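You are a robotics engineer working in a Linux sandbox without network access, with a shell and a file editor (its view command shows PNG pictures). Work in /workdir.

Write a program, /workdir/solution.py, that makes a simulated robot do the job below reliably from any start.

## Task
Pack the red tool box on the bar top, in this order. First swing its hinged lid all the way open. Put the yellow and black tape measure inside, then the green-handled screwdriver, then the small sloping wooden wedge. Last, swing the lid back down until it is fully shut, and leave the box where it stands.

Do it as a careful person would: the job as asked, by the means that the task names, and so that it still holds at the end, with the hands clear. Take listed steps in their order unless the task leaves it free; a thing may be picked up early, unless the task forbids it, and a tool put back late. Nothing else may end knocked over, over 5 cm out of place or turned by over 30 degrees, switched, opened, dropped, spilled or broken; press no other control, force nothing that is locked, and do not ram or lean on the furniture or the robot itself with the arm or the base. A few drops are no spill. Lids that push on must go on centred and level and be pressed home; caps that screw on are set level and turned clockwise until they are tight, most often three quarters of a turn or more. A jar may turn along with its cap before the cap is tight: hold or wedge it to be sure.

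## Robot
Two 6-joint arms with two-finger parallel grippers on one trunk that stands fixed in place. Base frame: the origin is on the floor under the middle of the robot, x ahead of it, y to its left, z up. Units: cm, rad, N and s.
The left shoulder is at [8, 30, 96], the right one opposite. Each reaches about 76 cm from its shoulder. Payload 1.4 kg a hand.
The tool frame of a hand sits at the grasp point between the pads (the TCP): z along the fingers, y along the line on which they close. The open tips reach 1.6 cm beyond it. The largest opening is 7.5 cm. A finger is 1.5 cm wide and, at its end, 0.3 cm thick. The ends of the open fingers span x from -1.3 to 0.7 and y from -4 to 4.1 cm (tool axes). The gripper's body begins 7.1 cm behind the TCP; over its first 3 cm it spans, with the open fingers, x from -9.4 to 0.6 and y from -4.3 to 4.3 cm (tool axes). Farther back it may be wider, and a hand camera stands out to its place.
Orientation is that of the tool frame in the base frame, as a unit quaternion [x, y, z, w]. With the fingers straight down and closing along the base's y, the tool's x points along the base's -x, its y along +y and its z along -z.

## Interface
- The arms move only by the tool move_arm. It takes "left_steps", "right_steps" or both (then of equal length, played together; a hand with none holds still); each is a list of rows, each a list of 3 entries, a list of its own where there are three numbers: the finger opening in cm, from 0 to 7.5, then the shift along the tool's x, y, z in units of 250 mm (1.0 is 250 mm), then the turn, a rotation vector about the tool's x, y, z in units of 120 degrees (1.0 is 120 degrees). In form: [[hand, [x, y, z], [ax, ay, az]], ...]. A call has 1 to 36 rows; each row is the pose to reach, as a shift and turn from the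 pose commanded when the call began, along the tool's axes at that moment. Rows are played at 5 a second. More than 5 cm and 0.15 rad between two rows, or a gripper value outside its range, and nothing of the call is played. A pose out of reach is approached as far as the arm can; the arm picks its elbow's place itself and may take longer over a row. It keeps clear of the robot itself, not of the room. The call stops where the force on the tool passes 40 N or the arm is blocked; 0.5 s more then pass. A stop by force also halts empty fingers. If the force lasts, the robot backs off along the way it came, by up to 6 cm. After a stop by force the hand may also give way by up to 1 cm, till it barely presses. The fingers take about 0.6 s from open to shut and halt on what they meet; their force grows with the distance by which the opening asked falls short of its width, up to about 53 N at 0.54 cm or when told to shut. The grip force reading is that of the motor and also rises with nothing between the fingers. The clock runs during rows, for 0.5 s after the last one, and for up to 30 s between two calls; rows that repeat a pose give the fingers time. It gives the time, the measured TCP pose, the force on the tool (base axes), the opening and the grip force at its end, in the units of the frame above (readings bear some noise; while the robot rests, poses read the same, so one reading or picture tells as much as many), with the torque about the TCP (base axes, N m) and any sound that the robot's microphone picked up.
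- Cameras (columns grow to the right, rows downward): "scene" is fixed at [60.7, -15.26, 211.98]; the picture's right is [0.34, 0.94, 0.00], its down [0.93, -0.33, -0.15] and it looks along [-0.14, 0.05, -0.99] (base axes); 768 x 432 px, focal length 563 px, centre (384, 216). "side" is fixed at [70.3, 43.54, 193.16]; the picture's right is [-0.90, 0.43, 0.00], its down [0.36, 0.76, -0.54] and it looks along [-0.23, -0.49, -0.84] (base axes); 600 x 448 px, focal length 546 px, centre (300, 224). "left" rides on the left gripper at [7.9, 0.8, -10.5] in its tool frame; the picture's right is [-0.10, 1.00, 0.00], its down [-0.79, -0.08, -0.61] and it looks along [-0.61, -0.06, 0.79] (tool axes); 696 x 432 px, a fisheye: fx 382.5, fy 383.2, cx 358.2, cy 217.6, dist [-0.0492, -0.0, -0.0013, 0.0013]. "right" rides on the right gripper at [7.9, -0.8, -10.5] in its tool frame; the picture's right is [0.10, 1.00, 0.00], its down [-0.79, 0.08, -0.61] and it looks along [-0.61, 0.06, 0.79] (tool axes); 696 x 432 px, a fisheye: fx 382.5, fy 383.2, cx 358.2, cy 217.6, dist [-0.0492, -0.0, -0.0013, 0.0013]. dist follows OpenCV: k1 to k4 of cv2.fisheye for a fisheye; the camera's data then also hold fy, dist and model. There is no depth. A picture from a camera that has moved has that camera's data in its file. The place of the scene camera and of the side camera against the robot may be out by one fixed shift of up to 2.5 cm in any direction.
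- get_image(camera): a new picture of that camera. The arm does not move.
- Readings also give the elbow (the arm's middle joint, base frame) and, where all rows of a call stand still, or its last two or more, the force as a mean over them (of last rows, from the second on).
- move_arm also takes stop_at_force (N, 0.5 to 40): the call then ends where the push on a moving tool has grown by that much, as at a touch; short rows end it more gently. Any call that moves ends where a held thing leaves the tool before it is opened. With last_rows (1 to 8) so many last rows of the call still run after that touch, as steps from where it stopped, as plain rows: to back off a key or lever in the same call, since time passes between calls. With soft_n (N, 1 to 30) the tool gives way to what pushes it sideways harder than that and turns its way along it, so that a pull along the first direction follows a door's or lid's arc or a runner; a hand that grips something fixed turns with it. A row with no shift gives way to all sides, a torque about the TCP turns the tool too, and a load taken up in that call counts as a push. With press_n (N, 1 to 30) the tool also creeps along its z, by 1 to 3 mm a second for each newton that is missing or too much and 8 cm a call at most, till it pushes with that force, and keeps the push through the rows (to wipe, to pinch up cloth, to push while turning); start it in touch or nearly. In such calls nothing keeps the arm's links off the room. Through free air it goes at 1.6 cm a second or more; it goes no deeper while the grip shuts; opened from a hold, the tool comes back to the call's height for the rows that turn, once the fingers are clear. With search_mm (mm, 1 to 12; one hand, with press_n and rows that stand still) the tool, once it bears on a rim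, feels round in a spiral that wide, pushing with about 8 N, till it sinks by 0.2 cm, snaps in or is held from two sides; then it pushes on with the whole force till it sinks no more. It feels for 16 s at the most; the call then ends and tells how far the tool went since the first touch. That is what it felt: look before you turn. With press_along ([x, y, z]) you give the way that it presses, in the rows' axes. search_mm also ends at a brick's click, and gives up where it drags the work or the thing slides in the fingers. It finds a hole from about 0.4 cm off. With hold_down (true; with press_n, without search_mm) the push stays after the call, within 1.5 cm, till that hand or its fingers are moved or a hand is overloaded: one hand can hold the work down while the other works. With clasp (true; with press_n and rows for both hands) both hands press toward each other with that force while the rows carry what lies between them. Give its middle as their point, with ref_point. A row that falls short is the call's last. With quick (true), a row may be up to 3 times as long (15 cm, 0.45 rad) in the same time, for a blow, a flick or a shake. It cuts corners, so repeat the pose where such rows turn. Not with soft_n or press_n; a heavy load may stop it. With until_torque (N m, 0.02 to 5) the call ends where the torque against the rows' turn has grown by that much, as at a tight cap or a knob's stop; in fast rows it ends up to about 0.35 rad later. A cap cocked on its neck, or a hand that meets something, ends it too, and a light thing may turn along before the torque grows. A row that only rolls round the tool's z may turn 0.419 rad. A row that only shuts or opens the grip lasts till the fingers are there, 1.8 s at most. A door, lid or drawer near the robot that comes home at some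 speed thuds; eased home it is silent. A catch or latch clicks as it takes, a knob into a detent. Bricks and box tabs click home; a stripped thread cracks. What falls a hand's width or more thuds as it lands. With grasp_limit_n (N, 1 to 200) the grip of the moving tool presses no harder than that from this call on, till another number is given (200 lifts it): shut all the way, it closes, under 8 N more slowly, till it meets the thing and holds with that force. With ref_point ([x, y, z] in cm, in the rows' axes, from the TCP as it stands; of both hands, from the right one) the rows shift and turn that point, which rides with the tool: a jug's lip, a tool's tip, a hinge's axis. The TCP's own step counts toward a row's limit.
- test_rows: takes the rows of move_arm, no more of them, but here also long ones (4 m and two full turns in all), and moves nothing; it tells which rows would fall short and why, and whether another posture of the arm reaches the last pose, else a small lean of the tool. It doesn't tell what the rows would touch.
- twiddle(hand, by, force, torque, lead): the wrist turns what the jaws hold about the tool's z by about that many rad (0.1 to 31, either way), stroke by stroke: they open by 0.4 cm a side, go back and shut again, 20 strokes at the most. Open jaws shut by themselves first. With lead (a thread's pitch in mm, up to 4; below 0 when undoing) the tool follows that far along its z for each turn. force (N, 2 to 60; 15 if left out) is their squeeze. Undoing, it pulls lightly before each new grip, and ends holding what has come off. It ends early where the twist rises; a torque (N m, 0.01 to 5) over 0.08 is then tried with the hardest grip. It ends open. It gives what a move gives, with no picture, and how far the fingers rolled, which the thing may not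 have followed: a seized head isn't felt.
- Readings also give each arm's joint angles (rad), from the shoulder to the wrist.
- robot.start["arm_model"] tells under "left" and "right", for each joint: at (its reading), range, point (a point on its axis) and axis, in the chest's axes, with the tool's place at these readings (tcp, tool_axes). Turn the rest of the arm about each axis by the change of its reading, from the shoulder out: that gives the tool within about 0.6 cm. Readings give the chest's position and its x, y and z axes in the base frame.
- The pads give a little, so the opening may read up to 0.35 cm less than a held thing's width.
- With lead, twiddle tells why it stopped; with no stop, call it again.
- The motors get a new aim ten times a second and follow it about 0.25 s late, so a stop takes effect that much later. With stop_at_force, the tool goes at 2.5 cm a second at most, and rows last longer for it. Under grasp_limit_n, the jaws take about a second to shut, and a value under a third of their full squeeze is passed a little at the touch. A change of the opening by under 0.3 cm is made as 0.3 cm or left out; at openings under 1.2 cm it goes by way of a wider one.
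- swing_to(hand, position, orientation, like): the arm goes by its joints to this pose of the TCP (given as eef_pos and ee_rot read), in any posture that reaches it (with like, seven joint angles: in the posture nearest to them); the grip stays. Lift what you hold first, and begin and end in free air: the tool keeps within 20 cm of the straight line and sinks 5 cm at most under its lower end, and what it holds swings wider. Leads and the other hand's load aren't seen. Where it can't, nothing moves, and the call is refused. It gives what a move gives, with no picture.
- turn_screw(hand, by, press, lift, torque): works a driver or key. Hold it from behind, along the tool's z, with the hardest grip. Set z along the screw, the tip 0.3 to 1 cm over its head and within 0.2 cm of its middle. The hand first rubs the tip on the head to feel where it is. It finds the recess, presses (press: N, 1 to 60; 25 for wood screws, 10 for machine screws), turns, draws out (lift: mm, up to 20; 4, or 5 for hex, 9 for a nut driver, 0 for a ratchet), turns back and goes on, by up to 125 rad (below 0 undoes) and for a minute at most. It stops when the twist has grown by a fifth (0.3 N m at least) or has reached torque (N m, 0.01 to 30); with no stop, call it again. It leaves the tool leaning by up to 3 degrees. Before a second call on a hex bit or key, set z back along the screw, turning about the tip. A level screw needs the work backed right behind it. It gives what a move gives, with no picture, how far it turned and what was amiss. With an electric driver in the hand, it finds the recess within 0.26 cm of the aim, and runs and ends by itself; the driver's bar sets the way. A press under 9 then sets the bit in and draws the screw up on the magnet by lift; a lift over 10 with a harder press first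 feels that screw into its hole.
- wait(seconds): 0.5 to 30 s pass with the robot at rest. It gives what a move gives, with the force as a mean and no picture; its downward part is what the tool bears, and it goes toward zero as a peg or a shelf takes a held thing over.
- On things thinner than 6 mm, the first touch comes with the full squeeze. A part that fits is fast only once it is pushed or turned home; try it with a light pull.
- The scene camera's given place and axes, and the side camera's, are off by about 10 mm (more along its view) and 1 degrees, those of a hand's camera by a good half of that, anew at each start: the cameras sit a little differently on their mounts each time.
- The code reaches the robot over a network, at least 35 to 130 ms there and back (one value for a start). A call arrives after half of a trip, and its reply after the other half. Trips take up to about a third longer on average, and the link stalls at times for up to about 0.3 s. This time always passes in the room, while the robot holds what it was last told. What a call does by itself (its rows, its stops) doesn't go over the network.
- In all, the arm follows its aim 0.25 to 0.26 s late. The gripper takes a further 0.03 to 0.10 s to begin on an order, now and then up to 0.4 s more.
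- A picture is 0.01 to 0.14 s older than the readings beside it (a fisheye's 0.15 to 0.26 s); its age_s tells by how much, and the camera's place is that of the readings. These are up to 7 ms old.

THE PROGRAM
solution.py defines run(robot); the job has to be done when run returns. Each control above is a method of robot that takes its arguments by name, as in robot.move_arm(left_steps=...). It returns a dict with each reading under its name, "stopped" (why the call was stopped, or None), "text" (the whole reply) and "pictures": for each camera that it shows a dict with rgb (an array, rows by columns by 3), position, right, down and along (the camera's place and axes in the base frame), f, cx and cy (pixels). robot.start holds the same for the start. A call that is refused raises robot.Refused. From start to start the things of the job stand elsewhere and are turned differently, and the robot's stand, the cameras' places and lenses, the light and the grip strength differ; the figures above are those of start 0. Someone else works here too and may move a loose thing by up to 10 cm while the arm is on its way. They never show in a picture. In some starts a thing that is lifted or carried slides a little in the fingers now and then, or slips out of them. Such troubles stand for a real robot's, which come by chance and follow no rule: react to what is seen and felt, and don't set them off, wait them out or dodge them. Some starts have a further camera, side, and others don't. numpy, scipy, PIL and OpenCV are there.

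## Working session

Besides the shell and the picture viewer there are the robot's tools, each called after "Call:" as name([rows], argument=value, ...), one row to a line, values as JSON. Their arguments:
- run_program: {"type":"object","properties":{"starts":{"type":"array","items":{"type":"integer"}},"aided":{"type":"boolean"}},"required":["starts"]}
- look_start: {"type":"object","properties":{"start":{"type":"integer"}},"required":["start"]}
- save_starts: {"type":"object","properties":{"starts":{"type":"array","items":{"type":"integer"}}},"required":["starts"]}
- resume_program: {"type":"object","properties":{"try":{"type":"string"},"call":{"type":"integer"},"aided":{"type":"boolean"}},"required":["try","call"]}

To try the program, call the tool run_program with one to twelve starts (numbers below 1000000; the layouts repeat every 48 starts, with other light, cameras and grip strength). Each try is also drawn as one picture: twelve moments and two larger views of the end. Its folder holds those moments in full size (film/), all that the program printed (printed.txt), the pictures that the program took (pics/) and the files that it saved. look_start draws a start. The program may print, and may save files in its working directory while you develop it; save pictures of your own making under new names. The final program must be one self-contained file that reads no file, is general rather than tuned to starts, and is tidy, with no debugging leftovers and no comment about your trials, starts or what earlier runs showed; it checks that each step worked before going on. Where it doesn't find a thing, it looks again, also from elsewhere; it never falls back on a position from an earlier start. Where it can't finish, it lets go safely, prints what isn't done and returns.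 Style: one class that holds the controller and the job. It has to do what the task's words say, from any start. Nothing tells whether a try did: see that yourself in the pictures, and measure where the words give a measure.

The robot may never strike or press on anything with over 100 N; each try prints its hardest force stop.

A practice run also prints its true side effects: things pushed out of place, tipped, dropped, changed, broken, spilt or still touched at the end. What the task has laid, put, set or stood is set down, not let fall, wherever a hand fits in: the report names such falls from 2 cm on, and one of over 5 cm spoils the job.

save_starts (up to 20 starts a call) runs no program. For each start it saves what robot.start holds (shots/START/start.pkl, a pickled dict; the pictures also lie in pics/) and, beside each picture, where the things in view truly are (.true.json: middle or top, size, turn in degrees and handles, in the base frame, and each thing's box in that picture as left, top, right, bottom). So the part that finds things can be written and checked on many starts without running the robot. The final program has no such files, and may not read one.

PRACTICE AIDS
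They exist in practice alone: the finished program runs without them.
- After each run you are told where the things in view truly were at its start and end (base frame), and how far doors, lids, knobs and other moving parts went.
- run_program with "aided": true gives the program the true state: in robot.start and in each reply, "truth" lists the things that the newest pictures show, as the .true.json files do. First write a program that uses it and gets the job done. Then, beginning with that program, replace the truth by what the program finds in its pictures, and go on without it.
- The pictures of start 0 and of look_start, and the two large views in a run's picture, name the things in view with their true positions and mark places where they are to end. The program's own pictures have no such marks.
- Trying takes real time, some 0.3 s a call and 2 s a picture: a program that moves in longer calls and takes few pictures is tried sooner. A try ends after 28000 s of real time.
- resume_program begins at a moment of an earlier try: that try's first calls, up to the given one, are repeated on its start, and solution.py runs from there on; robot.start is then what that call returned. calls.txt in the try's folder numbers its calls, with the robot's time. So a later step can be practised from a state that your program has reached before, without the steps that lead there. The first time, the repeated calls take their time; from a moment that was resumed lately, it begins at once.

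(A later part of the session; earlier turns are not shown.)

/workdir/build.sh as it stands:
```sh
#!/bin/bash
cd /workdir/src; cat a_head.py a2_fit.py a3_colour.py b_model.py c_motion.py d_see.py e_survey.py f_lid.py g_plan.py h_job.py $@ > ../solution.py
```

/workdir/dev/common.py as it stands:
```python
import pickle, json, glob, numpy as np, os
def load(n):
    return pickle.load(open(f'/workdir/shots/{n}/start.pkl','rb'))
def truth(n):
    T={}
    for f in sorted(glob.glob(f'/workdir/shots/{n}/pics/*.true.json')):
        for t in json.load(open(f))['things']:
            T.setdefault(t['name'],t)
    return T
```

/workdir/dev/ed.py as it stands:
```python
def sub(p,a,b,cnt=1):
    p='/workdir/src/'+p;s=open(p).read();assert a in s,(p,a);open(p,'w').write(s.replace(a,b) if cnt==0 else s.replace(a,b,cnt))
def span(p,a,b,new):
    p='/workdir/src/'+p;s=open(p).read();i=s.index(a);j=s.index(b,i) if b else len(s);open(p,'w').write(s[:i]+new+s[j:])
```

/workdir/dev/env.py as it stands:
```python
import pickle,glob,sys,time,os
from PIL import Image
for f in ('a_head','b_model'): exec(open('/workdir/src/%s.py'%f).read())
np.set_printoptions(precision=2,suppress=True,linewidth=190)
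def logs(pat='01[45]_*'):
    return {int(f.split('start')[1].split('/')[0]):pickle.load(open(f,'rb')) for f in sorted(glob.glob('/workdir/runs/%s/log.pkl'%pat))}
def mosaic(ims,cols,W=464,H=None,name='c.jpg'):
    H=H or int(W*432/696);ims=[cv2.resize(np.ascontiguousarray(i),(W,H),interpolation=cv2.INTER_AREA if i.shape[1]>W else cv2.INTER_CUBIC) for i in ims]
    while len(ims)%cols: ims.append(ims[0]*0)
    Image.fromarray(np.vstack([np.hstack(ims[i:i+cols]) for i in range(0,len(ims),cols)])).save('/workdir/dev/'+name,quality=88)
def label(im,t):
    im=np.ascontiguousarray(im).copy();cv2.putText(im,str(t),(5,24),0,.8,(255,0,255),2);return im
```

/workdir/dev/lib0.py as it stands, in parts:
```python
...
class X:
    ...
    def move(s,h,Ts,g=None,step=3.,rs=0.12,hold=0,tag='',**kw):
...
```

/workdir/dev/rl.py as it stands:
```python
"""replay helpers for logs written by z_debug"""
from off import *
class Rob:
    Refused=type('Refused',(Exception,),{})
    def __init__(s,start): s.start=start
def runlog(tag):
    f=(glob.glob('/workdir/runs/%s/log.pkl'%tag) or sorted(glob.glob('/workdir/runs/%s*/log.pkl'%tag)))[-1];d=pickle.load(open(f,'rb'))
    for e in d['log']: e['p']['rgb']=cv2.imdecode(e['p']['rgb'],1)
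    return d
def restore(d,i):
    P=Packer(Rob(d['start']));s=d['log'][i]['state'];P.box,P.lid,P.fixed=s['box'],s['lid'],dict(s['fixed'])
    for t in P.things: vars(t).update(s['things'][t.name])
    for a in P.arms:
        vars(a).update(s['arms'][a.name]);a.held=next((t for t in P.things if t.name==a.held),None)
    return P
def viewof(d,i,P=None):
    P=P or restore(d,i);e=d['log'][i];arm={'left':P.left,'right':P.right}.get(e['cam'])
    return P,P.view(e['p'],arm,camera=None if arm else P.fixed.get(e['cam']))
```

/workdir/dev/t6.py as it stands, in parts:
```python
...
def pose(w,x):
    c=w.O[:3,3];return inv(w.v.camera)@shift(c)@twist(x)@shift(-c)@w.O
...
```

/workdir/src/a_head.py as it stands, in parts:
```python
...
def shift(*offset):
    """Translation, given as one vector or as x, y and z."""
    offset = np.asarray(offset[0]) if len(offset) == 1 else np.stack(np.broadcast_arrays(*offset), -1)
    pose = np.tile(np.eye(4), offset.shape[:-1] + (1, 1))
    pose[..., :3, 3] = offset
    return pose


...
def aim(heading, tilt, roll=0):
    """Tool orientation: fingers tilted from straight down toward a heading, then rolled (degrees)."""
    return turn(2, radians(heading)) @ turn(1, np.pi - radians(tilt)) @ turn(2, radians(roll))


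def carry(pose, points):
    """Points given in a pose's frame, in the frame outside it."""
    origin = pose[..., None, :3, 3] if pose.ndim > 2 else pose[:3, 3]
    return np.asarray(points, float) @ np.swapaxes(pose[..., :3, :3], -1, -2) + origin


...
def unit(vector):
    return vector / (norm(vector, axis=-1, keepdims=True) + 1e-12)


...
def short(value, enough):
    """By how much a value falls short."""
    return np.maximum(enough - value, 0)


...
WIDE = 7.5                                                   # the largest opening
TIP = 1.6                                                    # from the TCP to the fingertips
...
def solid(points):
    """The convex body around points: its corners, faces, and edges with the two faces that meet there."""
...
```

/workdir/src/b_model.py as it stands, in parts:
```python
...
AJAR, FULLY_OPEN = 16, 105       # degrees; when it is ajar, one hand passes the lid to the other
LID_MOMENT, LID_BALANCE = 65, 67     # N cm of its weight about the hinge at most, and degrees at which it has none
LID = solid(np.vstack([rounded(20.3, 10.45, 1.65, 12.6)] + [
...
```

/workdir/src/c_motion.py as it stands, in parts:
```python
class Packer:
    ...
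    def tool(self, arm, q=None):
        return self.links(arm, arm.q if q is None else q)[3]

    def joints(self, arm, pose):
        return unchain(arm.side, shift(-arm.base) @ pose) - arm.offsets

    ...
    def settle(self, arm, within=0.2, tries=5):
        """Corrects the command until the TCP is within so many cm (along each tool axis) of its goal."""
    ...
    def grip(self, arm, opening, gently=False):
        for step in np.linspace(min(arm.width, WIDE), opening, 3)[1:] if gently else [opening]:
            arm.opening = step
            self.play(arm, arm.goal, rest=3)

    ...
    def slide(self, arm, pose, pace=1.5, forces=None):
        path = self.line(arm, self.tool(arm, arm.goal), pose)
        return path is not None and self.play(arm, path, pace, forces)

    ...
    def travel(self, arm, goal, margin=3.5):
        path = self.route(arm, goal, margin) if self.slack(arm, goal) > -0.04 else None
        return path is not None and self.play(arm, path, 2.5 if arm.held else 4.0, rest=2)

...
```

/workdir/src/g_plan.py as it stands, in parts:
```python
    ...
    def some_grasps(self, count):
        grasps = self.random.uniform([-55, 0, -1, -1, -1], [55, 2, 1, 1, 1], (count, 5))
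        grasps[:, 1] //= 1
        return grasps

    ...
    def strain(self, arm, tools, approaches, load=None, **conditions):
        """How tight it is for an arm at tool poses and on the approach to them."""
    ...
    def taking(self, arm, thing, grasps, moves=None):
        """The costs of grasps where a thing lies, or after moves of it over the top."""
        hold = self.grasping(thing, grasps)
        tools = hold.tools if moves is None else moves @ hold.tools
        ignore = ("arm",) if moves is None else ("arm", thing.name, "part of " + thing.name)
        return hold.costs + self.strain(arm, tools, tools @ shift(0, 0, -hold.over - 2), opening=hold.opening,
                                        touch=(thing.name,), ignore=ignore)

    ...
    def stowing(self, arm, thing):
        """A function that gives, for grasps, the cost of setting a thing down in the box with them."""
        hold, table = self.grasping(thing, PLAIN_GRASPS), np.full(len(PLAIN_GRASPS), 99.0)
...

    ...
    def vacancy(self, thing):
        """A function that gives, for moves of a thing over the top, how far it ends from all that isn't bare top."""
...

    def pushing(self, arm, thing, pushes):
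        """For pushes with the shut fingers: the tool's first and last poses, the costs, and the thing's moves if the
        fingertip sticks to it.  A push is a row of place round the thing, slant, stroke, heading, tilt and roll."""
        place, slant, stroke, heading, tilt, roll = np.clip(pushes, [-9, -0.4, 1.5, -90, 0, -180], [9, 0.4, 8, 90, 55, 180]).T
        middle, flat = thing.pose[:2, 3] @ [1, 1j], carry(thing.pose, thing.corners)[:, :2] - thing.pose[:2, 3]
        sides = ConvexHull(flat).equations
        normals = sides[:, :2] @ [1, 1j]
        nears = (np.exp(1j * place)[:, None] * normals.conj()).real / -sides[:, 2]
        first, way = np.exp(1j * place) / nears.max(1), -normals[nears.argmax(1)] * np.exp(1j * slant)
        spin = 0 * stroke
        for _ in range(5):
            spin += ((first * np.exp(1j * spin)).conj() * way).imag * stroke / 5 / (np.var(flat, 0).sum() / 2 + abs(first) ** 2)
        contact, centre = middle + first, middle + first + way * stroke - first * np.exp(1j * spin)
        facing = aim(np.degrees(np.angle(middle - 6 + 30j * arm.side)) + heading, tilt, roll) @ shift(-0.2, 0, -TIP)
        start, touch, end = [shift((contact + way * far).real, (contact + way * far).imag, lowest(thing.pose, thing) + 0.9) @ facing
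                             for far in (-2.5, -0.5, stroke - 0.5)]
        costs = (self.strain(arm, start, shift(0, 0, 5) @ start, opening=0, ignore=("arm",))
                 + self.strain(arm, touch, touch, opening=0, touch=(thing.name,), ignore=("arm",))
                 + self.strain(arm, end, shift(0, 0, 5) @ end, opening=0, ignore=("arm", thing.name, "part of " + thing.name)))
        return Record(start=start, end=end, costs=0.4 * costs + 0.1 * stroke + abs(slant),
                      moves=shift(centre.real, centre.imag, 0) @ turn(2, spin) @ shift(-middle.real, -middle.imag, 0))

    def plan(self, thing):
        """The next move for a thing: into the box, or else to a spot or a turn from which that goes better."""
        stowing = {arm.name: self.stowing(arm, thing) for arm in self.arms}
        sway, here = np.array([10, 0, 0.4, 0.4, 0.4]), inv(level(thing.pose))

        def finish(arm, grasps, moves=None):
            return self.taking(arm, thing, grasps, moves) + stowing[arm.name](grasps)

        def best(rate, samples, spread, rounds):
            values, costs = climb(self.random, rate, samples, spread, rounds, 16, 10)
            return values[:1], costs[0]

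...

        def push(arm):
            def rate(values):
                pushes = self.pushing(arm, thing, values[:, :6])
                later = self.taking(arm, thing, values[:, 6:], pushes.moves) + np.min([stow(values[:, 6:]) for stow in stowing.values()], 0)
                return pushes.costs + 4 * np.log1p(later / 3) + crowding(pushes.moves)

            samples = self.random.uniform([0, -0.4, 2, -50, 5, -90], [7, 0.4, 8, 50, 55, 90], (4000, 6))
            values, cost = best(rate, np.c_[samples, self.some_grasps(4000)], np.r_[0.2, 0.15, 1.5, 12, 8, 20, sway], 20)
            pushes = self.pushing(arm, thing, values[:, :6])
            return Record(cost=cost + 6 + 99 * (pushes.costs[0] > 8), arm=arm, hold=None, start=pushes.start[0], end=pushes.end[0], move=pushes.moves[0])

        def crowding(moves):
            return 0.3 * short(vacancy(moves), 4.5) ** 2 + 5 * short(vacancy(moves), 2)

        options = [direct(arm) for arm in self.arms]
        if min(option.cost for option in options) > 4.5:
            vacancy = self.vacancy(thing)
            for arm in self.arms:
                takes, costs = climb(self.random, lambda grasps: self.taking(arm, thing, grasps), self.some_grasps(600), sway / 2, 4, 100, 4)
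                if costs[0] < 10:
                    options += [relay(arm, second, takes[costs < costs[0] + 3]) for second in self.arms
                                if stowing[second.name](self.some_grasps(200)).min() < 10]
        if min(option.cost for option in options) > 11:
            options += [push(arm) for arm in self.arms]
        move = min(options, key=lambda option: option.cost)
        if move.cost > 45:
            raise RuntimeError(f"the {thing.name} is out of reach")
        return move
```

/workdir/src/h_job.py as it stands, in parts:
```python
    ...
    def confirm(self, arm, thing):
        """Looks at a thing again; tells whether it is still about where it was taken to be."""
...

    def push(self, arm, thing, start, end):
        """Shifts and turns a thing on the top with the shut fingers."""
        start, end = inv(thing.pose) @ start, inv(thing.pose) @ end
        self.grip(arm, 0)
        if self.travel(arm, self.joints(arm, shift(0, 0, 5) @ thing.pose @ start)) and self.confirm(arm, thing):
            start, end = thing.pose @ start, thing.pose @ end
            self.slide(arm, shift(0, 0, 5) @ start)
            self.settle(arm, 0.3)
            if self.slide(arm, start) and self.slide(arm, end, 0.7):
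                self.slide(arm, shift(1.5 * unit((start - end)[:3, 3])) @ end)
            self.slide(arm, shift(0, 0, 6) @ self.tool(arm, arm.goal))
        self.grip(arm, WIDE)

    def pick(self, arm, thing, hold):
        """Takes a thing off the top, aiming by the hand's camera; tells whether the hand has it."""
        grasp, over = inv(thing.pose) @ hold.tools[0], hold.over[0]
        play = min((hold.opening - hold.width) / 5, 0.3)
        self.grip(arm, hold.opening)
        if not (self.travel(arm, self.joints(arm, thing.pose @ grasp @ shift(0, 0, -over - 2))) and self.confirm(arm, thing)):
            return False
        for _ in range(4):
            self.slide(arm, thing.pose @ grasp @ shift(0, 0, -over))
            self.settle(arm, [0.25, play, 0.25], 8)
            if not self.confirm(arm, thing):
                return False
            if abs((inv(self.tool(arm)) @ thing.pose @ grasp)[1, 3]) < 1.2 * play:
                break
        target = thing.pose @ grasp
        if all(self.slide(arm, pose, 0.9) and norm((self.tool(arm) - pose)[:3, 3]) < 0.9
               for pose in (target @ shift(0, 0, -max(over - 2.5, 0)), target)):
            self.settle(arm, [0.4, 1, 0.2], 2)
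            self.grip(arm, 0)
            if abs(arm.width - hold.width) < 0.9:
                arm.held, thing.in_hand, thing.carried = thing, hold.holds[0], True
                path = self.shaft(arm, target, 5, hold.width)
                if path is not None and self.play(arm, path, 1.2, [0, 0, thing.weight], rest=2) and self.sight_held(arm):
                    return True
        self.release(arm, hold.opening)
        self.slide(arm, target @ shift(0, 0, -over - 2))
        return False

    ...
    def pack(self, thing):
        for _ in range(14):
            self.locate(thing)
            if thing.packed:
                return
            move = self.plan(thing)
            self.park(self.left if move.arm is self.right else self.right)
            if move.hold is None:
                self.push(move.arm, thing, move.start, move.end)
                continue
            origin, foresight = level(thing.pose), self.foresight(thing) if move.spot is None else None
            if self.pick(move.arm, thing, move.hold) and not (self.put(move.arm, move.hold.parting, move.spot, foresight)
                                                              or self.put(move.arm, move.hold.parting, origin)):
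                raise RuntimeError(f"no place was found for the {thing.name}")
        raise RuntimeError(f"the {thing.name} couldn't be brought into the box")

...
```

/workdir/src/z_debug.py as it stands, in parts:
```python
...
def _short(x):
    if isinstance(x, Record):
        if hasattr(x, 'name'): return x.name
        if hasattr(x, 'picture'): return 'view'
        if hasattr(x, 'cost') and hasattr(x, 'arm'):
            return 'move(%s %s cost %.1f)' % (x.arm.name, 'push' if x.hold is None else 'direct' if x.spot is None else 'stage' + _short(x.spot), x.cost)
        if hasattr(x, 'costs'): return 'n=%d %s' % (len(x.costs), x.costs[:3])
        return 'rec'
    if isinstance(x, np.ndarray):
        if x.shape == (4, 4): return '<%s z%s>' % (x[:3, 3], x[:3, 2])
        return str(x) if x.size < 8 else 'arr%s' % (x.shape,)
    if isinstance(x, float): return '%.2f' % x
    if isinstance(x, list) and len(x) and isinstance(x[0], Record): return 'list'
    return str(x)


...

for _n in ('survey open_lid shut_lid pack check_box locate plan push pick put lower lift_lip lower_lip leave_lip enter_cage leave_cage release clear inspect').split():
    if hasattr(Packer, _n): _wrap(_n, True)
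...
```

```bash
cd /workdir; ./dg.py 021 | head -60; ls runs; cat dev/t12.py; cat dev/off.py | head -60
```

```text
021_start1 open: h[16.0/14.9 @63.5,1.3] B[104.2/105.0 @63.5,1.2] 
  tape: +21 Lpush8.6 +24 +25 Lpush9.4 -28 -29 F:confirm +30 Lpush9.7 +33 +34 Lpush9.3 -37 -38 F:confirm +39 Lpush9.5 +42 -43 F:travel -44 -45 -46 +47 Lpush34.6 +50 +51
021_start13 open: h[16.0/14.3 @63.5,3.7] B[105.5/105.0 @63.5,3.6] 
  tape: +21 Ldirect1.9 +22 +23 H24(-0.2 -0.5 0.1 1/1) H25(-0.1 0.1 0.9 45/45) H26(-0.3 -0.2 0.9 18/18) -27 -28 -29 in 
  scre: +30 Rdirect2.4 +31 +32 H33(-0.4 0.7 0.3 1/0) H34(-0.1 -0.5 0.6 42/42) H35(-0.5 -0.3 0.6 37/36) -36 -37 -38 -39 in 
  wedg: +40 Ldirect3.3 +41 +42 H43(-0.2 -0.7 0.1 0/0) H44(-0.0 -0.1 0.7 40/40) H45(-0.4 -0.5 0.4 10/10) -46 in 
  shut: B[105.1/105.0 @63.5,3.6] h[19.0/18.0 @63.5,3.6] h[4.0/3.5 @63.5,3.6] !!['heard: click'] B[0.0/-0.0 @63.5,3.6]
021_start14 open: h[16.0/11.4 @68.6,-10.5] B[105.8/105.0 @68.6,-10.5] 
  tape: +21 Lstage5.0 +24 +25 +26 +27 H28(-0.1 -0.6 -0.2 2/2) H29(0.0 -0.7 -0.4 1/1) H30(0.1 -0.7 -0.3 0/0) +31 Rdirect1.9 -32 -33 F:confirm F:pick +34 Rdirect1.9 -35 -36 F:confirm F:pick +37 Rdirect2.4 -38 -39 F:confirm F:pick +40 Rdirect1.8 -41 +42 +43 H44(0.6 -0.4 -0.1 4/4) H45(0.0 -0.2 -0.2 5/6) H46(0.1 -0.2 -0.3 16/16) -47 -48 -49 -50 in 
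  scre: -51 -52 -53 -54 +55 Rdirect1.5 +56 +57 H58(-0.2 0.2 0.5 2/2) H59(-0.4 -0.3 0.5 44/44) H60(-0.4 -0.2 0.3 28/29) -61 -62 -63 +64 
  wedg: +65 Rdirect1.8 +66 +67 H68(-0.1 -0.1 0.1 0/0) H69(-0.1 0.1 0.2 27/26) H70(-0.2 -0.2 0.1 9/9) -71 in 
  shut: B[105.3/105.0 @68.6,-10.5] h[19.0/17.6 @68.6,-10.5] h[4.0/2.5 @68.6,-10.5] !!['heard: click'] B[-0.0/-0.0 @68.5,-10.4]
021_start15 open: h[16.0/11.6 @68.7,-5.5] B[105.4/105.0 @68.7,-5.5] 
  tape: +21 Lpush8.1 +24 +25 Lpush7.6 +28 +29 Lpush7.6 +32 +33 Lstage6.7 +36 +37 H38(0.1 -0.1 -0.8 1/0) H39(0.0 -0.2 -0.9 0/1) H40(0.0 -0.4 -0.9 2/1) +41 Rdirect3.5 -42 -43 F:confirm F:pick +44 Rdirect7.0 -47 -48 F:confirm F:pick +49 Rdirect5.9 -52 -53 F:confirm F:pick +54 Rdirect7.0 -57 -58 F:confirm F:pick +59 Rdirect5.3 -62 -63 F:confirm F:pick +64 Rdirect5.0 -67 -68 F:confirm F:pick +69 Rdirect5.3 -72 -73 F:confirm F:pick +74 Rdirect4.7 -77 -78 F:confirm F:pick +79 Rdirect5.2 -82 -83 F:confirm F:pick +84 Rdirect4.2 -85 -86 F:confirm F:pick
021_start3 open: h[16.0/12.7 @68.7,-11.7] B[105.4/105.0 @68.7,-11.7] 
  tape: +21 Lstage5.5 +24 +25 H26(-0.5 -0.1 0.4 1/1) H27(-0.0 -0.9 0.1 0/1) H28(-0.1 -0.8 0.1 0/1) +29 Rdirect2.3 -30 -31 F:confirm F:pick +32 Rdirect2.3 -33 -34 F:confirm F:pick +35 Rdirect2.6 -36 -37 F:confirm F:pick +38 Rdirect2.0 -39 -40 F:confirm F:pick +41 Rdirect2.2 -42 -43 F:confirm F:pick +44 Rdirect2.1 -45 +46 +47 +48 H49(0.8 -0.4 0.3 4/4) H50(0.5 0.2 0.2 19/19) H51(0.3 0.2 0.1 10/11) -52 -53 -54 +55 
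  scre: +56 Rdirect7.5 +59 +60 H61(0.1 0.1 -0.1 4/4) H62(0.5 -0.4 -0.3 34/33) H63(0.3 -0.3 -0.5 17/17) -64 -65 -66 +67 
  wedg: +68 Rdirect6.7 -71 -72 F:confirm F:pick +73 Rdirect4.1 +74 -75 -76 F:confirm F:pick +77 Rdirect3.4 +78 -79 -80 F:confirm F:pick +81 Rdirect4.4 -82 -83 F:confirm F:pick +84 Rstage5.6 +87 +88 H89(0.0 -0.3 0.4 3/4) F:travel H90(0.8 0.8 0.4 4/1) H91(0.8 0.7 0.5 5/1) -92 +93 Rdirect2.6 +94 +95 H96(-0.0 -0.7 -0.0 0/1) H97(-0.1 -0.4 0.8 36/37) H98(-0.1 -0.5 0.7 15/15) +99 
  shut: B[105.2/105.0 @68.7,-11.7] h[19.0/17.6 @68.7,-11.7] h[4.0/1.3 @68.7,-11.7] !!['heard: click'] B[-0.4/-0.0 @68.6,-11.6]
021_start5 open: h[16.0/13.7 @63.4,-0.6] B[105.0/105.0 @63.4,-0.6] 
  tape: +21 Ldirect2.7 +22 +23 H24(-0.7 -0.4 0.2 2/1) H25(-0.2 -0.4 0.3 46/46) H26(0.3 -0.3 -0.1 16/19) -27 -28 -29 -30 in 
  scre: +31 Rdirect5.3 +34 +35 H36(-1.3 0.3 0.3 1/1) H37(-0.0 -0.1 0.6 17/18) H38(-0.1 -0.3 0.6 14/12) -39 -40 -41 -42 in 
  wedg: +43 Rdirect3.3 +44 +45 F:slide F:pick +46 Rdirect3.2 +47 +48 H49(0.7 -0.5 0.1 5/6) H50(0.1 0.3 -0.0 21/22) H51(-0.2 0.0 0.2 11/11) -52 -53 -54 +55 
  shut: B[105.0/105.0 @63.4,-0.6] h[19.0/17.1 @63.4,-0.6] h[4.0/4.4 @63.3,-0.6] !!['heard: click'] B[-0.2/-0.0 @63.3,-0.6]
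004_start1
005_start1
006_start1
007_start1
008_start1
009_start10
009_start5
010_start10
010_start14
010_start2
011_start14
012_start14
013_start20
013_start3
014_start50
015_start51
015_start55
015_start57
015_start58
015_start63
015_start74
015_start75
015_start87
015_start90
015_start92
015_start95
016_start0
017_start0
018_start21
018_start47
019_start21
019_start47
020_start0
020_start2
020_start33
020_start4
020_start6
020_start7
021_start1
021_start13
021_start14
021_start15
021_start3
021_start5
from rl import *
from common import load,truth
def setup(n):
    P=Packer(Rob(load(n)));T=truth(n);tb=T['tool box']
    P.box=shift(*tb['centre'][:2],TOP)@turn(2,radians(tb['yaw']+180))
    for t in P.things: t.pose=truepose(T,t) if NAMES[t.name][0] in T else None
    for a in P.arms: a.q=a.goal=P.joints(a, shift(29, -35 * a.side, 111) @ aim(0, 27))
    def look(arm):
        v=P.view(dict(arm.lens,rgb=arm.lens['rgb']*0+210),arm);return v
    P.look=look
    return P
if __name__=='__main__':
  for n in eval(sys.argv[1]):
    P=setup(n);s='%2d %s'%(n,P.box[:2,3])
    P.lid=105
    for th in P.things:
        if th.pose is None: s+=' ?';continue
        s+=' |';t0=time.time()
        for k in range(4):
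            try: m=P.plan(th)
            except RuntimeError as e: s+=' FAIL';break
            s+=' %s%s%.1f'%(m.arm.name[0],'P' if m.hold is None else 'D' if m.spot is None else 'S',m.cost)
            if m.hold is None: th.pose=m.move@th.pose
            elif m.spot is None:
                h=m.hold.holds[0];th.in_hand=h;m.arm.held=th;z0=th.pose[2,3]
                L=P.landings(m.arm,th,h[None],m.hold.parting,24,extra=P.foresight(th));path=None
                for j,tool in enumerate(L.tools[:6]):
                    path=P.shaft(m.arm,tool,RIM+2.5,m.hold.parting)
                    if path is not None: break
                if path is None: s+='(noshaft)'
                else:
                    up=P.shaft(m.arm,m.hold.tools[0],5,m.hold.width)
                    th.pose=L.tools[j]@h;th.packed=True;s+='(%d c%.1f d%.1f @%.0f,%.0f)'%(j,L.costs[j],th.pose[2,3]-z0-FLOOR,*(inv(P.box)@th.pose)[:2,3])
                    if up is None: s+='(noup)'
                    else:
                        g=m.arm.goal;m.arm.goal=up[-1];r=P.route(m.arm,path[-1],3);m.arm.goal=g
                        if r is None: s+='(noroute)'
                m.arm.held=None
                break
            else: th.pose=m.spot@inv(level(th.pose))@th.pose
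        s+=' %.0fs'%(time.time()-t0)
    print(s,flush=True)
from env import *
exec(''.join(open('/workdir/src/%s.py'%f).read() for f in 'a2_fit a3_colour b_model c_motion d_see e_survey f_lid g_plan h_job'.split()))
class Fake:
    def __init__(s,log):
        s.start={'pictures':{}}
        for e in log[:2]:
            h=e['cam'];s.start['pictures'][h]=e['p'];s.start[h+'_joint angles']=np.insert(e['q'][h],2,0);s.start[h+'_gripper_width']=7.5
def getview(P,e):
    for a in P.arms: a.q=e['q'][a.name];a.width=e['width'][a.name]
    return P.view(e['p'],{'left':P.left,'right':P.right}.get(e['cam']))
def draw(im,p,body,pose,col):
    k=im.shape[1]/p['rgb'].shape[1]
    for a,b in carry(pose,rim(body,pose)):
        cv2.polylines(im,[(((project(p,np.linspace(a,b,12))+.5)*k-.5)*16).astype('i4')],False,col,1,cv2.LINE_AA,4)
def packer(n,log):
    P=Packer(Fake(log));c=pickle.load(open('/workdir/dev/cal.pkl','rb'))[n];P.box=c['box']
    for a in P.arms: a.offsets,a.base,a.mount=c['arms'][a.name]
    return P
def tint(v):
    im=v.picture['rgb'].copy();m=v.masks
    for k,c in (('lid',(255,0,0)),('dark',(0,0,120)),('green',(0,255,0)),('wood',(255,0,255)),('yellow',(255,255,0))): im[getattr(m,k)]=c
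    im[v.hidden]//=2
    return im
NAMES={'tape measure':('tape measure',(0,0,0)),'screwdriver':('cross head screwdriver',(-3.4,0,0)),'wedge':('pine wedge',(1.83,0,-.83))}
def truepose(T,thing):
    k,o=NAMES[thing.name];t=T[k];return shift(t['centre'])@turn(2,radians(t['yaw']))@shift(o)
```

Call:
look_start(start=1)

```text
clock: 0.0
left_eef_pos: [30.64, 29.83, 88.49]
left_ee_rot: [0.004, 1.0, -0.003, 0.002]
left_wrist_force: [-0.1, -0.9, 0.2]
left_ft_torque: [0.0, -0.01, 0.03]
left_gripper_width: 7.5
left_grip_force: 0.0
left_joint angles: [0.003, 0.138, 0.0, 2.065, 0.935, 1.566, -0.003]
left_elbow: [11.6, 30.0, 122.11]
right_eef_pos: [30.64, -29.91, 88.45]
right_ee_rot: [-0.004, 1.0, -0.002, 0.002]
right_wrist_force: [-1.2, 1.0, 0.5]
right_ft_torque: [-0.03, 0.02, 0.0]
right_gripper_width: 7.5
right_grip_force: 0.1
right_joint angles: [0.005, 0.14, 0.0, 2.065, 0.934, 1.574, -0.003]
right_elbow: [11.7, -30.0, 122.09]
chest position: [-0.0, -0.0, 96.0]
chest axes: [[1.0, 0.0, 0.0], [0.0, 1.0, 0.0], [0.0, 0.0, 1.0]]
pictures: runs/022_start1/pics/000_scene.png, runs/022_start1/pics/000_right.png, runs/022_start1/pics/000_left.png, runs/022_start1/pics/000_side.png
```

View /workdir/runs/022_start1/pics/000_scene.png

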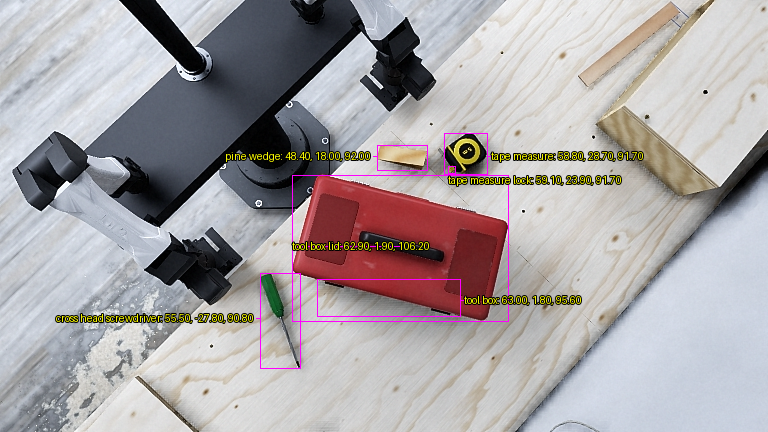

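```bash
cd /workdir/dev; cat > t22.py <<'E'
from common import *
import numpy as np
for n in range(48):
    T=truth(n);tb=T['tool box'];s='%2d box %5.1f %5.1f |'%(n,*tb['centre'][:2])
    for k,side in (('tape measure',1),('cross head screwdriver',-1),('pine wedge',0)):
        if k in T:
            c=np.array(T[k]['centre']);sd=side or (1 if c[1]>0 else -1)
            r=c[:2]-[6,30*sd];b=np.degrees(np.arctan2(r[1],r[0]))
            s+=' %5.1f %5.1f r%4.1f rel%4.0f |'%(c[0],c[1],np.hypot(*r),(T[k]['yaw']-b+90)%180-90)
        else: s+=' ? |'
    print(s)
E
python t22.py
```

```text
 0 box  53.0  -6.3 |  37.5  29.4 r31.5 rel -36 |  56.5 -47.1 r53.3 rel -15 |  38.4  10.0 r38.1 rel  62 |
 1 box  63.0   1.8 |  58.8  28.7 r52.8 rel  80 |  55.5 -27.8 r49.5 rel -27 |  48.4  18.0 r44.1 rel  46 |
 2 box  53.0  -3.1 |  56.5  26.1 r50.7 rel -65 |  42.3 -38.0 r37.2 rel  31 |  38.4  13.2 r36.5 rel  57 |
 3 box  68.0 -10.9 |  55.5  28.8 r49.5 rel -37 |  73.2 -41.3 r68.1 rel   7 |  53.4   5.4 r53.4 rel  57 |
 4 box  63.0   0.9 |  43.9  28.7 r37.9 rel  51 |  49.1 -37.3 r43.7 rel  -8 |  48.4  17.1 r44.3 rel  47 |
 5 box  63.0  -0.2 |  53.3  43.0 r49.1 rel -33 |  55.3 -39.8 r50.3 rel -13 |  48.4  16.1 r44.6 rel  48 |
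 6 box  58.0   1.5 |  61.8  30.3 r55.8 rel  25 |  52.5 -30.2 r46.5 rel  31 |  43.4  17.8 r39.3 rel  48 |
 7 box  58.0  -1.1 |  57.5  36.1 r51.9 rel  43 |  52.0 -49.2 r49.8 rel  -1 |  43.4  15.2 r40.2 rel  52 |
 8 box  58.0  -2.3 |  41.3  27.0 r35.4 rel -64 |  61.2 -43.5 r56.8 rel -26 |  43.4  13.9 r40.7 rel  53 |
 9 box  63.0  -6.4 |  43.8  26.2 r38.0 rel -81 |  44.3 -47.9 r42.3 rel -66 |  48.4   9.9 r46.9 rel  55 |
10 box  58.0  10.8 |  46.6  51.2 r45.8 rel -64 |  48.9 -25.7 r43.1 rel -40 |  43.4  27.1 r37.5 rel  34 |
11 box  58.0  -7.9 |  50.5  31.8 r44.5 rel  73 |  49.8 -39.2 r44.8 rel -41 |  43.4   8.3 r43.2 rel  60 |
12 box  58.0  -7.9 |  45.1  28.2 r39.1 rel  76 |  57.5 -49.4 r55.0 rel -39 |  43.4   8.4 r43.2 rel  60 |
13 box  63.0   4.1 |  45.1  43.3 r41.3 rel  19 |  57.3 -31.0 r51.3 rel -74 |  48.4  20.4 r43.5 rel  43 |
14 box  68.0  -9.9 |  52.0  28.7 r46.0 rel   6 |  54.6 -44.6 r50.7 rel   1 |  53.4   6.4 r53.0 rel  56 |
15 box  68.0  -4.8 |  63.7  34.3 r57.9 rel  68 |  73.5 -38.4 r68.0 rel  18 |  53.4  11.5 r50.9 rel  51 |
16 box  58.0   7.3 |  47.4  40.8 r42.8 rel   3 |  48.1 -25.5 r42.3 rel  44 |  43.4  23.6 r37.9 rel  40 |
17 box  64.6   2.0 |  49.8  32.5 r43.9 rel  35 |  50.8 -31.6 r44.8 rel  74 |  50.0  18.3 r45.5 rel  45 |
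18 box  53.0   2.5 |  54.0  32.5 r48.1 rel  50 |  45.2 -33.2 r39.3 rel  59 |  38.4  18.8 r34.3 rel  49 |
19 box  58.0   0.4 |  48.6  43.4 r44.7 rel -45 |  51.2 -44.9 r47.6 rel -26 |  43.4  16.7 r39.7 rel  50 |
20 box  58.0  -8.1 |  40.0  30.4 r34.0 rel  45 |  54.1 -38.6 r48.9 rel  13 |  43.4   8.2 r43.3 rel  60 |
21 box  58.0   7.0 |  49.0  37.9 r43.7 rel -25 |  42.4 -23.9 r36.9 rel -56 |  43.4  23.3 r38.0 rel  40 |
22 box  63.0  -2.0 |  55.5  35.3 r49.8 rel  80 |  50.6 -36.9 r45.1 rel -75 |  48.4  14.3 r45.2 rel  50 |
23 box  58.0  13.3 |  53.9  47.6 r51.0 rel -60 |  56.7 -23.0 r51.2 rel  34 |  43.4  29.6 r37.4 rel  31 |
24 box  58.0   7.4 |  39.7  46.7 r37.6 rel  47 |  44.8 -37.6 r39.5 rel -45 |  43.4  23.7 r37.9 rel  40 |
25 box  68.0  -9.3 |  55.0  26.4 r49.1 rel -81 |  55.2 -41.0 r50.4 rel -14 |  53.4   7.0 r52.7 rel  56 |
26 box  68.0  -8.2 |  51.2  31.4 r45.2 rel  71 |  75.7 -38.2 r70.2 rel -26 |  53.4   8.1 r52.2 rel  55 |
27 box  63.0  -3.9 |  66.6  30.2 r60.6 rel  75 |  60.0 -34.3 r54.2 rel  49 |  48.4  12.3 r45.9 rel  53 |
28 box  63.0  -2.2 |  55.2  37.5 r49.8 rel -17 |  42.8 -40.2 r38.2 rel -80 |  48.4  14.1 r45.3 rel  51 |
29 box  63.0  -2.2 |  63.5  34.7 r57.7 rel -64 |  45.2 -44.2 r41.7 rel -83 |  48.4  14.1 r45.3 rel  51 |
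30 box  58.0   5.7 |  53.3  33.1 r47.4 rel -61 |  51.4 -30.5 r45.4 rel -89 |  43.4  22.0 r38.2 rel  42 |
31 box  53.0  -4.4 |  57.5  25.5 r51.7 rel  31 |  47.8 -40.9 r43.2 rel  62 |  38.4  11.9 r37.1 rel  59 |
32 box  58.0  14.1 |  46.2  48.4 r44.2 rel  31 |  70.5 -17.9 r65.6 rel -21 |  43.4  30.4 r37.4 rel  29 |
33 box  53.0   2.6 |  46.0  41.2 r41.5 rel   1 |  45.0 -28.7 r39.0 rel -78 |  38.4  18.8 r34.3 rel  49 |
34 box  63.0  -1.1 |  53.7  26.4 r47.8 rel  52 |  60.5 -39.6 r55.3 rel -34 |  48.4  15.2 r44.9 rel  49 |
35 box  58.0   7.0 |  45.9  45.7 r42.9 rel -70 |  49.1 -26.9 r43.2 rel -58 |  43.4  23.3 r38.0 rel  40 |
36 box  58.0  10.4 |  53.1  38.4 r47.8 rel  12 |  50.8 -33.8 r45.0 rel  12 |  43.4  26.7 r37.5 rel  35 |
37 box  59.6   2.0 |  59.4  38.3 r54.0 rel  -4 |  62.8 -39.0 r57.5 rel -28 |  45.0  18.3 r40.7 rel  47 |
38 box  68.0 -11.6 |  54.5  22.7 r49.0 rel  38 |  57.9 -41.3 r53.1 rel -22 |  53.4   4.6 r53.8 rel  58 |
39 box  63.0  14.2 |  57.3  46.8 r54.0 rel  42 |  55.4 -13.6 r52.1 rel  -0 |  48.4  30.5 r42.4 rel  29 |
40 box  63.0  17.8 |  47.9  55.9 r49.3 rel -43 |  68.0 -15.4 r63.7 rel -21 |  48.4  34.1 r42.6 rel  24 |
41 box  63.0  15.2 |  49.4  43.8 r45.5 rel -71 |  50.4 -29.9 r44.4 rel  46 |  48.4  31.5 r42.4 rel  28 |
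42 box  63.0  19.5 |  59.8  59.6 r61.4 rel  82 |  47.0 -13.8 r44.1 rel  39 |  48.4  35.8 r42.8 rel  22 |
43 box  58.0   5.1 |  50.0  36.6 r44.5 rel  34 |  51.3 -30.2 r45.3 rel -65 |  43.4  21.4 r38.4 rel  43 |
44 box  58.0   8.9 |  58.3  43.3 r54.0 rel  -7 |  62.7 -33.9 r56.8 rel -52 |  43.4  25.2 r37.7 rel  37 |
45 box  68.0  -3.6 |  58.7  29.5 r52.7 rel -70 |  60.3 -42.1 r55.6 rel  69 |  53.4  12.7 r50.5 rel  50 |
46 box  68.0  -9.8 |  56.5  28.5 r50.5 rel -77 |  56.3 -39.4 r51.2 rel  16 |  53.4   6.5 r52.9 rel  56 |
47 box  53.0   5.0 |  51.7  34.9 r46.0 rel  17 |  49.8 -39.2 r44.8 rel  77 |  38.4  21.3 r33.5 rel  45 |
```

```bash
cd /workdir; ./mkresume.py 021_start1 21 '
arm=arm_l
self.restart(arm)
self.sight(self.look(arm), tape)
print("tape", tape.pose[:3,3], R.truth["tape measure"]["centre"], R.truth["tape measure"]["yaw"])
self.grip(arm,0)
c=tape.pose[:3,3]
facing=aim(0,35)@shift(-0.2,0,-TIP)
top=shift(c[0],c[1],lowest(tape.pose,tape)+4.6)@facing
self.travel(arm,self.joints(arm,shift(0,0,4)@top)); self.settle(arm)
self.sight(self.look(arm), tape)
c=tape.pose[:3,3]
top=shift(c[0],c[1],lowest(tape.pose,tape)+4.6)@facing
self.slide(arm, shift(0,0,1)@top);self.settle(arm)
for f in (3,6,10):
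    self.slide(arm, top, 0.7, [0,0,-f]); self.look(arm)
    print(f, "pressed", self.tool(arm)[:3,3]-top[:3,3], R.last["left_wrist_force"], R.truth["tape measure"]["centre"], R.truth["tape measure"]["yaw"])
    top=shift(-2.5,0,0)@top
    self.slide(arm, top, 0.7, [-0.5*f,0,-f]); self.look(arm)
    print(f, "dragged", self.tool(arm)[:3,3]-top[:3,3], R.last["left_wrist_force"], R.truth["tape measure"]["centre"], R.truth["tape measure"]["yaw"])
self.slide(arm, shift(0,0,5)@top, 1, [0,0,0])
'
```

```text
call 70
```

Call:
resume_program(try="021_start1", call=70, aided=true)

```text
start 1: the program ran to its end; ended at 178 s after 24 calls; force stops 0; side effects: none; picture: runs/023_start1/film.png
truly, at the start (base frame, cm): tool box lid middle [62.9, 1.9, 106.2], turned to -0.0 degrees (shut 0.0, open 105.0); tape measure middle [58.8, 28.7, 91.7], turned -101.0 degrees; tool box middle [63.0, 1.8, 95.6], turned -150.0 degrees; cross head screwdriver middle [55.5, -27.8, 90.8], turned -24.0 degrees; pine wedge middle [48.4, 18.0, 92.0], turned 30.0 degrees; cooler door lock middle [40.1, -22.0, 85.1], turned to 0.0 degrees (shut 90.0, open 0.0); tape hook middle [54.5, 25.1, 91.7], slid to -0.0 (shut 0.0, open 60.0); tape measure lock middle [59.1, 23.9, 91.7], slid to 0.0 (shut 0.0, open 1.3); mixer bottle middle [58.0, -17.0, 70.4], turned -50.0 degrees; dishwasher start button middle [40.0, 68.0, 81.9], slid to -0.0 (shut 0.0, open 0.2); drink can middle [62.9, -25.3, 65.4], turned -90.0 degrees; cooler can door middle [42.2, -21.4, 49.4], turned to 0.0 degrees (shut 0.0, open 100.0)
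truly, at the end (base frame, cm): tool box lid middle [72.1, -14.0, 111.2], turned to 105.0 degrees (shut 0.0, open 105.0); tape measure middle [51.4, 28.9, 91.7], turned -101.0 degrees; tool box middle [63.5, 1.2, 95.6], turned -151.0 degrees; cross head screwdriver middle [55.5, -27.8, 90.8], turned -24.0 degrees; pine wedge middle [48.4, 18.0, 92.0], turned 30.0 degrees; tape hook middle [47.2, 25.3, 91.7], slid to -0.0 (shut 0.0, open 60.0); tape measure lock middle [51.7, 24.1, 91.7], slid to 0.0 (shut 0.0, open 1.3); cooler door lock middle [40.1, -22.0, 85.1], turned to 0.0 degrees (shut 90.0, open 0.0); beer bottle middle [61.1, 17.2, 64.9], turned -90.0 degrees; cooler top wine rack middle [69.4, 7.8, 71.0], slid to 0.0 (shut 0.0, open 30.0)
truly, parts that move: tool box lid turns from 0 (shut) to 105 (open) degrees: -0 at the start, -0 to 105 on the way, 105 at the end; cooler door lock turns from 90 (shut) to 0 (open) degrees: 0 at the start, 0 to 0 on the way, 0 at the end; tape hook slides from 0 (shut) to 600 (open) mm: -0 at the start, -0 to -0 on the way, -0 at the end; tape measure lock slides from 0 (shut) to 13 (open) mm: 0 at the start, 0 to 0 on the way, 0 at the end; dishwasher start button slides from 0 (shut) to 2 (open) mm: -0 at the start, -0 to -0 on the way, -0 at the end; cooler can door turns from 0 (shut) to 100 (open) degrees: 0 at the start, 0 to 0 on the way, 0 at the end; cooler top wine rack slides from 0 (shut) to 300 (open) mm: 0 at the start, 0 to 0 on the way, 0 at the end; cooler fourth wine rack slides from 0 (shut) to 300 (open) mm: 0 at the start, 0 to 0 on the way, 0 at the end
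tape [58.99 28.9  91.39] [58.8, 28.7, 91.7] -101.0
3 pressed [-0.29  0.04  0.15] [4.1, 0.1, 4.3] [58.8, 28.7, 91.7] -101.0
3 dragged [0.11 0.12 0.09] [6.2, 0.2, 3.0] [57.0, 28.7, 91.7] -101.0
6 pressed [0.14 0.05 0.08] [3.5, -0.2, 5.3] [57.0, 28.7, 91.7] -101.0
6 dragged [-0.06  0.03  0.03] [4.8, 0.5, 7.2] [54.5, 28.8, 91.7] -101.0
10 pressed [-0.02  0.03 -0.  ] [1.7, -0.8, 8.7] [54.5, 28.8, 91.7] -101.0
10 dragged [-0.51  0.14 -0.12] [4.8, -0.3, 10.4] [51.7, 28.8, 91.7] -101.0
calls 24 clock 178 cpu 2
```

```bash
cd /workdir/dev; cat ed.py; cat > e30.py <<'E'
from ed import *
span('g_plan','    def pushing(self','    def plan(self','''    def dragging(self, arm, thing, drags):
        """For drags with the shut fingertips pressed on a thing: the tool's first poses, the costs and the moves.

        A drag is a row of the way along x and y, and of the fingers' heading, tilt and roll."""
        x, y, heading, tilt, roll = np.clip(drags, [-20, -20, -120, 0, -180], [20, 20, 120, 55, 180]).T
        faces = solid(carry(thing.pose, thing.corners)).faces
        faces = faces[faces[:, 2] > 0.1]
        top = thing.pose[:3, 3] - [0, 0, (faces @ thing.pose[:, 3] / faces[:, 2]).max()]
        starts, moves = shift(top) @ aim(heading, tilt, roll) @ shift(-0.2, 0, -TIP), shift(x, y, 0)
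        costs = sum(self.strain(arm, tools, shift(0, 0, 4) @ tools, opening=0, ignore=("arm", thing.name, "part of " + thing.name))
                    for tools in (starts, moves @ starts))
        return Record(starts=starts, moves=moves, costs=0.4 * costs + 0.08 * np.hypot(x, y) + (tilt / 45) ** 2)

''')
span('g_plan','        def push(arm):','        def crowding','''        def drag(arm):
            def rate(values):
                drags, grasps = self.dragging(arm, thing, values[:, :5]), values[:, 5:]
                later = np.min([self.taking(taker, thing, grasps, drags.moves) + np.minimum(stowing[taker.name](grasps), 6)
                                for taker in self.arms], 0)
                ways = [vacancy(shift(share * drags.moves[:, :3, 3])) for share in (0, 0.25, 0.5, 0.75)]
                return drags.costs + later + crowding(drags.moves) + 5 * short(np.min(ways, 0), min(ways[0][0], 1.5))

            samples = self.random.uniform([-16, -14, -60, 5, -90], [6, 14, 60, 55, 90], (4000, 5))
            values, cost = best(rate, np.c_[samples, self.some_grasps(4000)], np.r_[2, 2, 12, 8, 20, sway], 20)
            drags = self.dragging(arm, thing, values[:, :5])
            return Record(cost=cost + 2.5, arm=arm, hold=None, start=drags.starts[0], move=drags.moves[0])

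''')
sub('g_plan','''        if min(option.cost for option in options) > 11:
            options += [push(arm) for arm in self.arms]''','''        if min(option.cost for option in options) > 7.5:
            options += [drag(arm) for arm in self.arms]''')
sub('g_plan','or else to a spot or a turn from which that goes better','or else to a spot from which that goes better')
span('h_job','    def push(self','    def pick(self','''    def drag(self, arm, thing, start, move):
        """Draws a thing over the top with the shut fingertips pressed on it."""
        start = inv(thing.pose) @ start
        self.grip(arm, 0)
        if self.travel(arm, self.joints(arm, shift(0, 0, 4) @ thing.pose @ start)) and self.confirm(arm, thing):
            start = thing.pose @ start
            self.slide(arm, shift(0, 0, 1.5) @ start)
            self.settle(arm, 0.3)
            if self.slide(arm, start, 0.7, [0, 0, -PRESS]):
                self.slide(arm, move @ start, 0.9, PRESS * (0.5 * unit(move[:3, 3]) - [0, 0, 1]))
                thing.pose = move @ thing.pose
            self.slide(arm, shift(0, 0, 5) @ self.tool(arm, arm.goal), 1.5, np.zeros(3))
        self.grip(arm, WIDE)

''')
sub('h_job','self.push(move.arm, thing, move.start, move.end)','self.drag(move.arm, thing, move.start, move.move)')
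sub('b_model','LID_MOMENT, LID_BALANCE = 65, 67 ','PRESS = 5                        # N with which the fingertips bear on a thing to drag it\nLID_MOMENT, LID_BALANCE = 72, 67 ')
sub('z_debug','plan push pick','plan drag pick')
sub('z_debug',"'push' if x.hold is None","'drag'+str(x.move[:2,3]) if x.hold is None")
E
python e30.py; grep -n push ../dg.py; sed -i "s/th.pose=m.move@th.pose/th.pose=m.move@th.pose;s+=str(m.move[:2,3].round())/" t12.py
(OMP_NUM_THREADS=1 python t12.py '[1,15,22,27,29]' > o1.txt 2>&1 &  OMP_NUM_THREADS=1 python t12.py '[26,42,45,46,25]' > o2.txt 2>&1; wait); cat o1.txt o2.txt
```

```text
def sub(p,a,b,cnt=1):
    p='/workdir/src/'+p;s=open(p).read();assert a in s,(p,a);open(p,'w').write(s.replace(a,b) if cnt==0 else s.replace(a,b,cnt))
def span(p,a,b,new):
    p='/workdir/src/'+p;s=open(p).read();i=s.index(a);j=s.index(b,i) if b else len(s);open(p,'w').write(s[:i]+new+s[j:])
 1 [63.   1.8] | lP8.3[ 31. -34.] lD1.9(0 c4.0 d1.2 @6,-0) 19s | rD6.2(0 c2.5 d1.1 @-8,-5) 15s | lD2.9(0 c1.7 d0.4 @-3,1) 6s
15 [68.  -4.8] | lP8.4[-8. 15.] lP8.3[-2.  5.] lP8.0[-2.  6.] lP8.0[-2.  6.] 20s | rD1.8(0 c1.2 d0.7 @3,-4) 8s | rD3.1(0 c1.5 d0.8 @-1,1) 5s
22 [63. -2.] | lP7.4[-12.  30.] lD3.5(0 c5.3 d1.4 @4,0) 19s | rD2.4(0 c1.5 d0.3 @-3,-6) 10s | rD1.6(0 c0.9 d0.2 @-4,4) 6s
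27 [63.  -3.9] | lP7.7[15. 78.] lD4.6(0 c4.8 d1.1 @0,-1) 19s | rD3.3(0 c2.5 d1.2 @-10,5) 10s | rS6.1 rD2.2(0 c1.8 d0.2 @-9,-4) 15s
29 [63.  -2.2] | lP7.2[ 16. -18.] lD3.3(0 c5.3 d1.4 @3,1) 18s | rD2.2(0 c1.4 d0.3 @-3,-6) 10s | rD2.6(0 c0.9 d0.0 @-5,4) 5s
26 [68.  -8.2] | lS6.1 rD1.9(0 c2.4 d0.5 @-0,-4) 17s | rP20.9[21. 28.] rP22.5[ 7. 11.] rP22.1[-3. -9.] FAIL 18s | rD2.7(0 c2.1 d1.2 @-5,4) 5s
42 [63.  19.5] | lP8.7[109. -11.] lD1.0(0 c0.5 d0.1 @6,-3) 17s | lD2.8(0 c0.4 d0.0 @-4,-4) 9s | lD0.3(0 c0.2 d0.1 @-2,2) 5s
45 [68.  -3.6] | lP8.4[ 7. -9.] lP8.5[ 7. -9.] lP8.2[ 7. -9.] lP8.5[ 6. -8.] 22s | rD2.1(0 c1.0 d0.3 @-3,-5) 8s | rD4.5(0 c1.5 d0.7 @-2,2) 7s
46 [68.  -9.8] | lP7.5[ 10. -13.] lS5.6 rD1.6(0 c1.9 d0.6 @0,-3) 22s | rD5.8(0 c2.4 d1.1 @-2,5) 11s | rS6.3 rD2.5(0 c1.5 d0.3 @-10,-4) 11s
25 [68.  -9.3] | lP7.8[  9. -15.] lS5.4 rD2.1(0 c1.2 d0.2 @-0,-4) 22s | rD2.7(0 c1.6 d0.5 @2,5) 10s | rD6.0(0 c5.2 d2.2 @-5,4) 7sTraceback (most recent call last):
  File "/workdir/dev/e30.py", line 2, in <module>
    span('g_plan','    def pushing(self','    def plan(self','''    def dragging(self, arm, thing, drags):
    ~~~~^^^^^^^^^^^^^^^^^^^^^^^^^^^^^^^^^^^^^^^^^^^^^^^^^^^^^^^^^^^^^^^^^^^^^^^^^^^^^^^^^^^^^^^^^^^^^^^^^^
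            """For drags with the shut fingertips pressed on a thing: the tool's first poses, the costs and the moves.
            ^^^^^^^^^^^^^^^^^^^^^^^^^^^^^^^^^^^^^^^^^^^^^^^^^^^^^^^^^^^^^^^^^^^^^^^^^^^^^^^^^^^^^^^^^^^^^^^^^^^^^^^^^^
    ...<10 lines>...
    
    
    ''')
    ^^^^
  File "/workdir/dev/ed.py", line 4, in span
    p='/workdir/src/'+p;s=open(p).read();i=s.index(a);j=s.index(b,i) if b else len(s);open(p,'w').write(s[:i]+new+s[j:])
                          ~~~~^^^
FileNotFoundError: [Errno 2] No such file or directory: '/workdir/src/g_plan'
```

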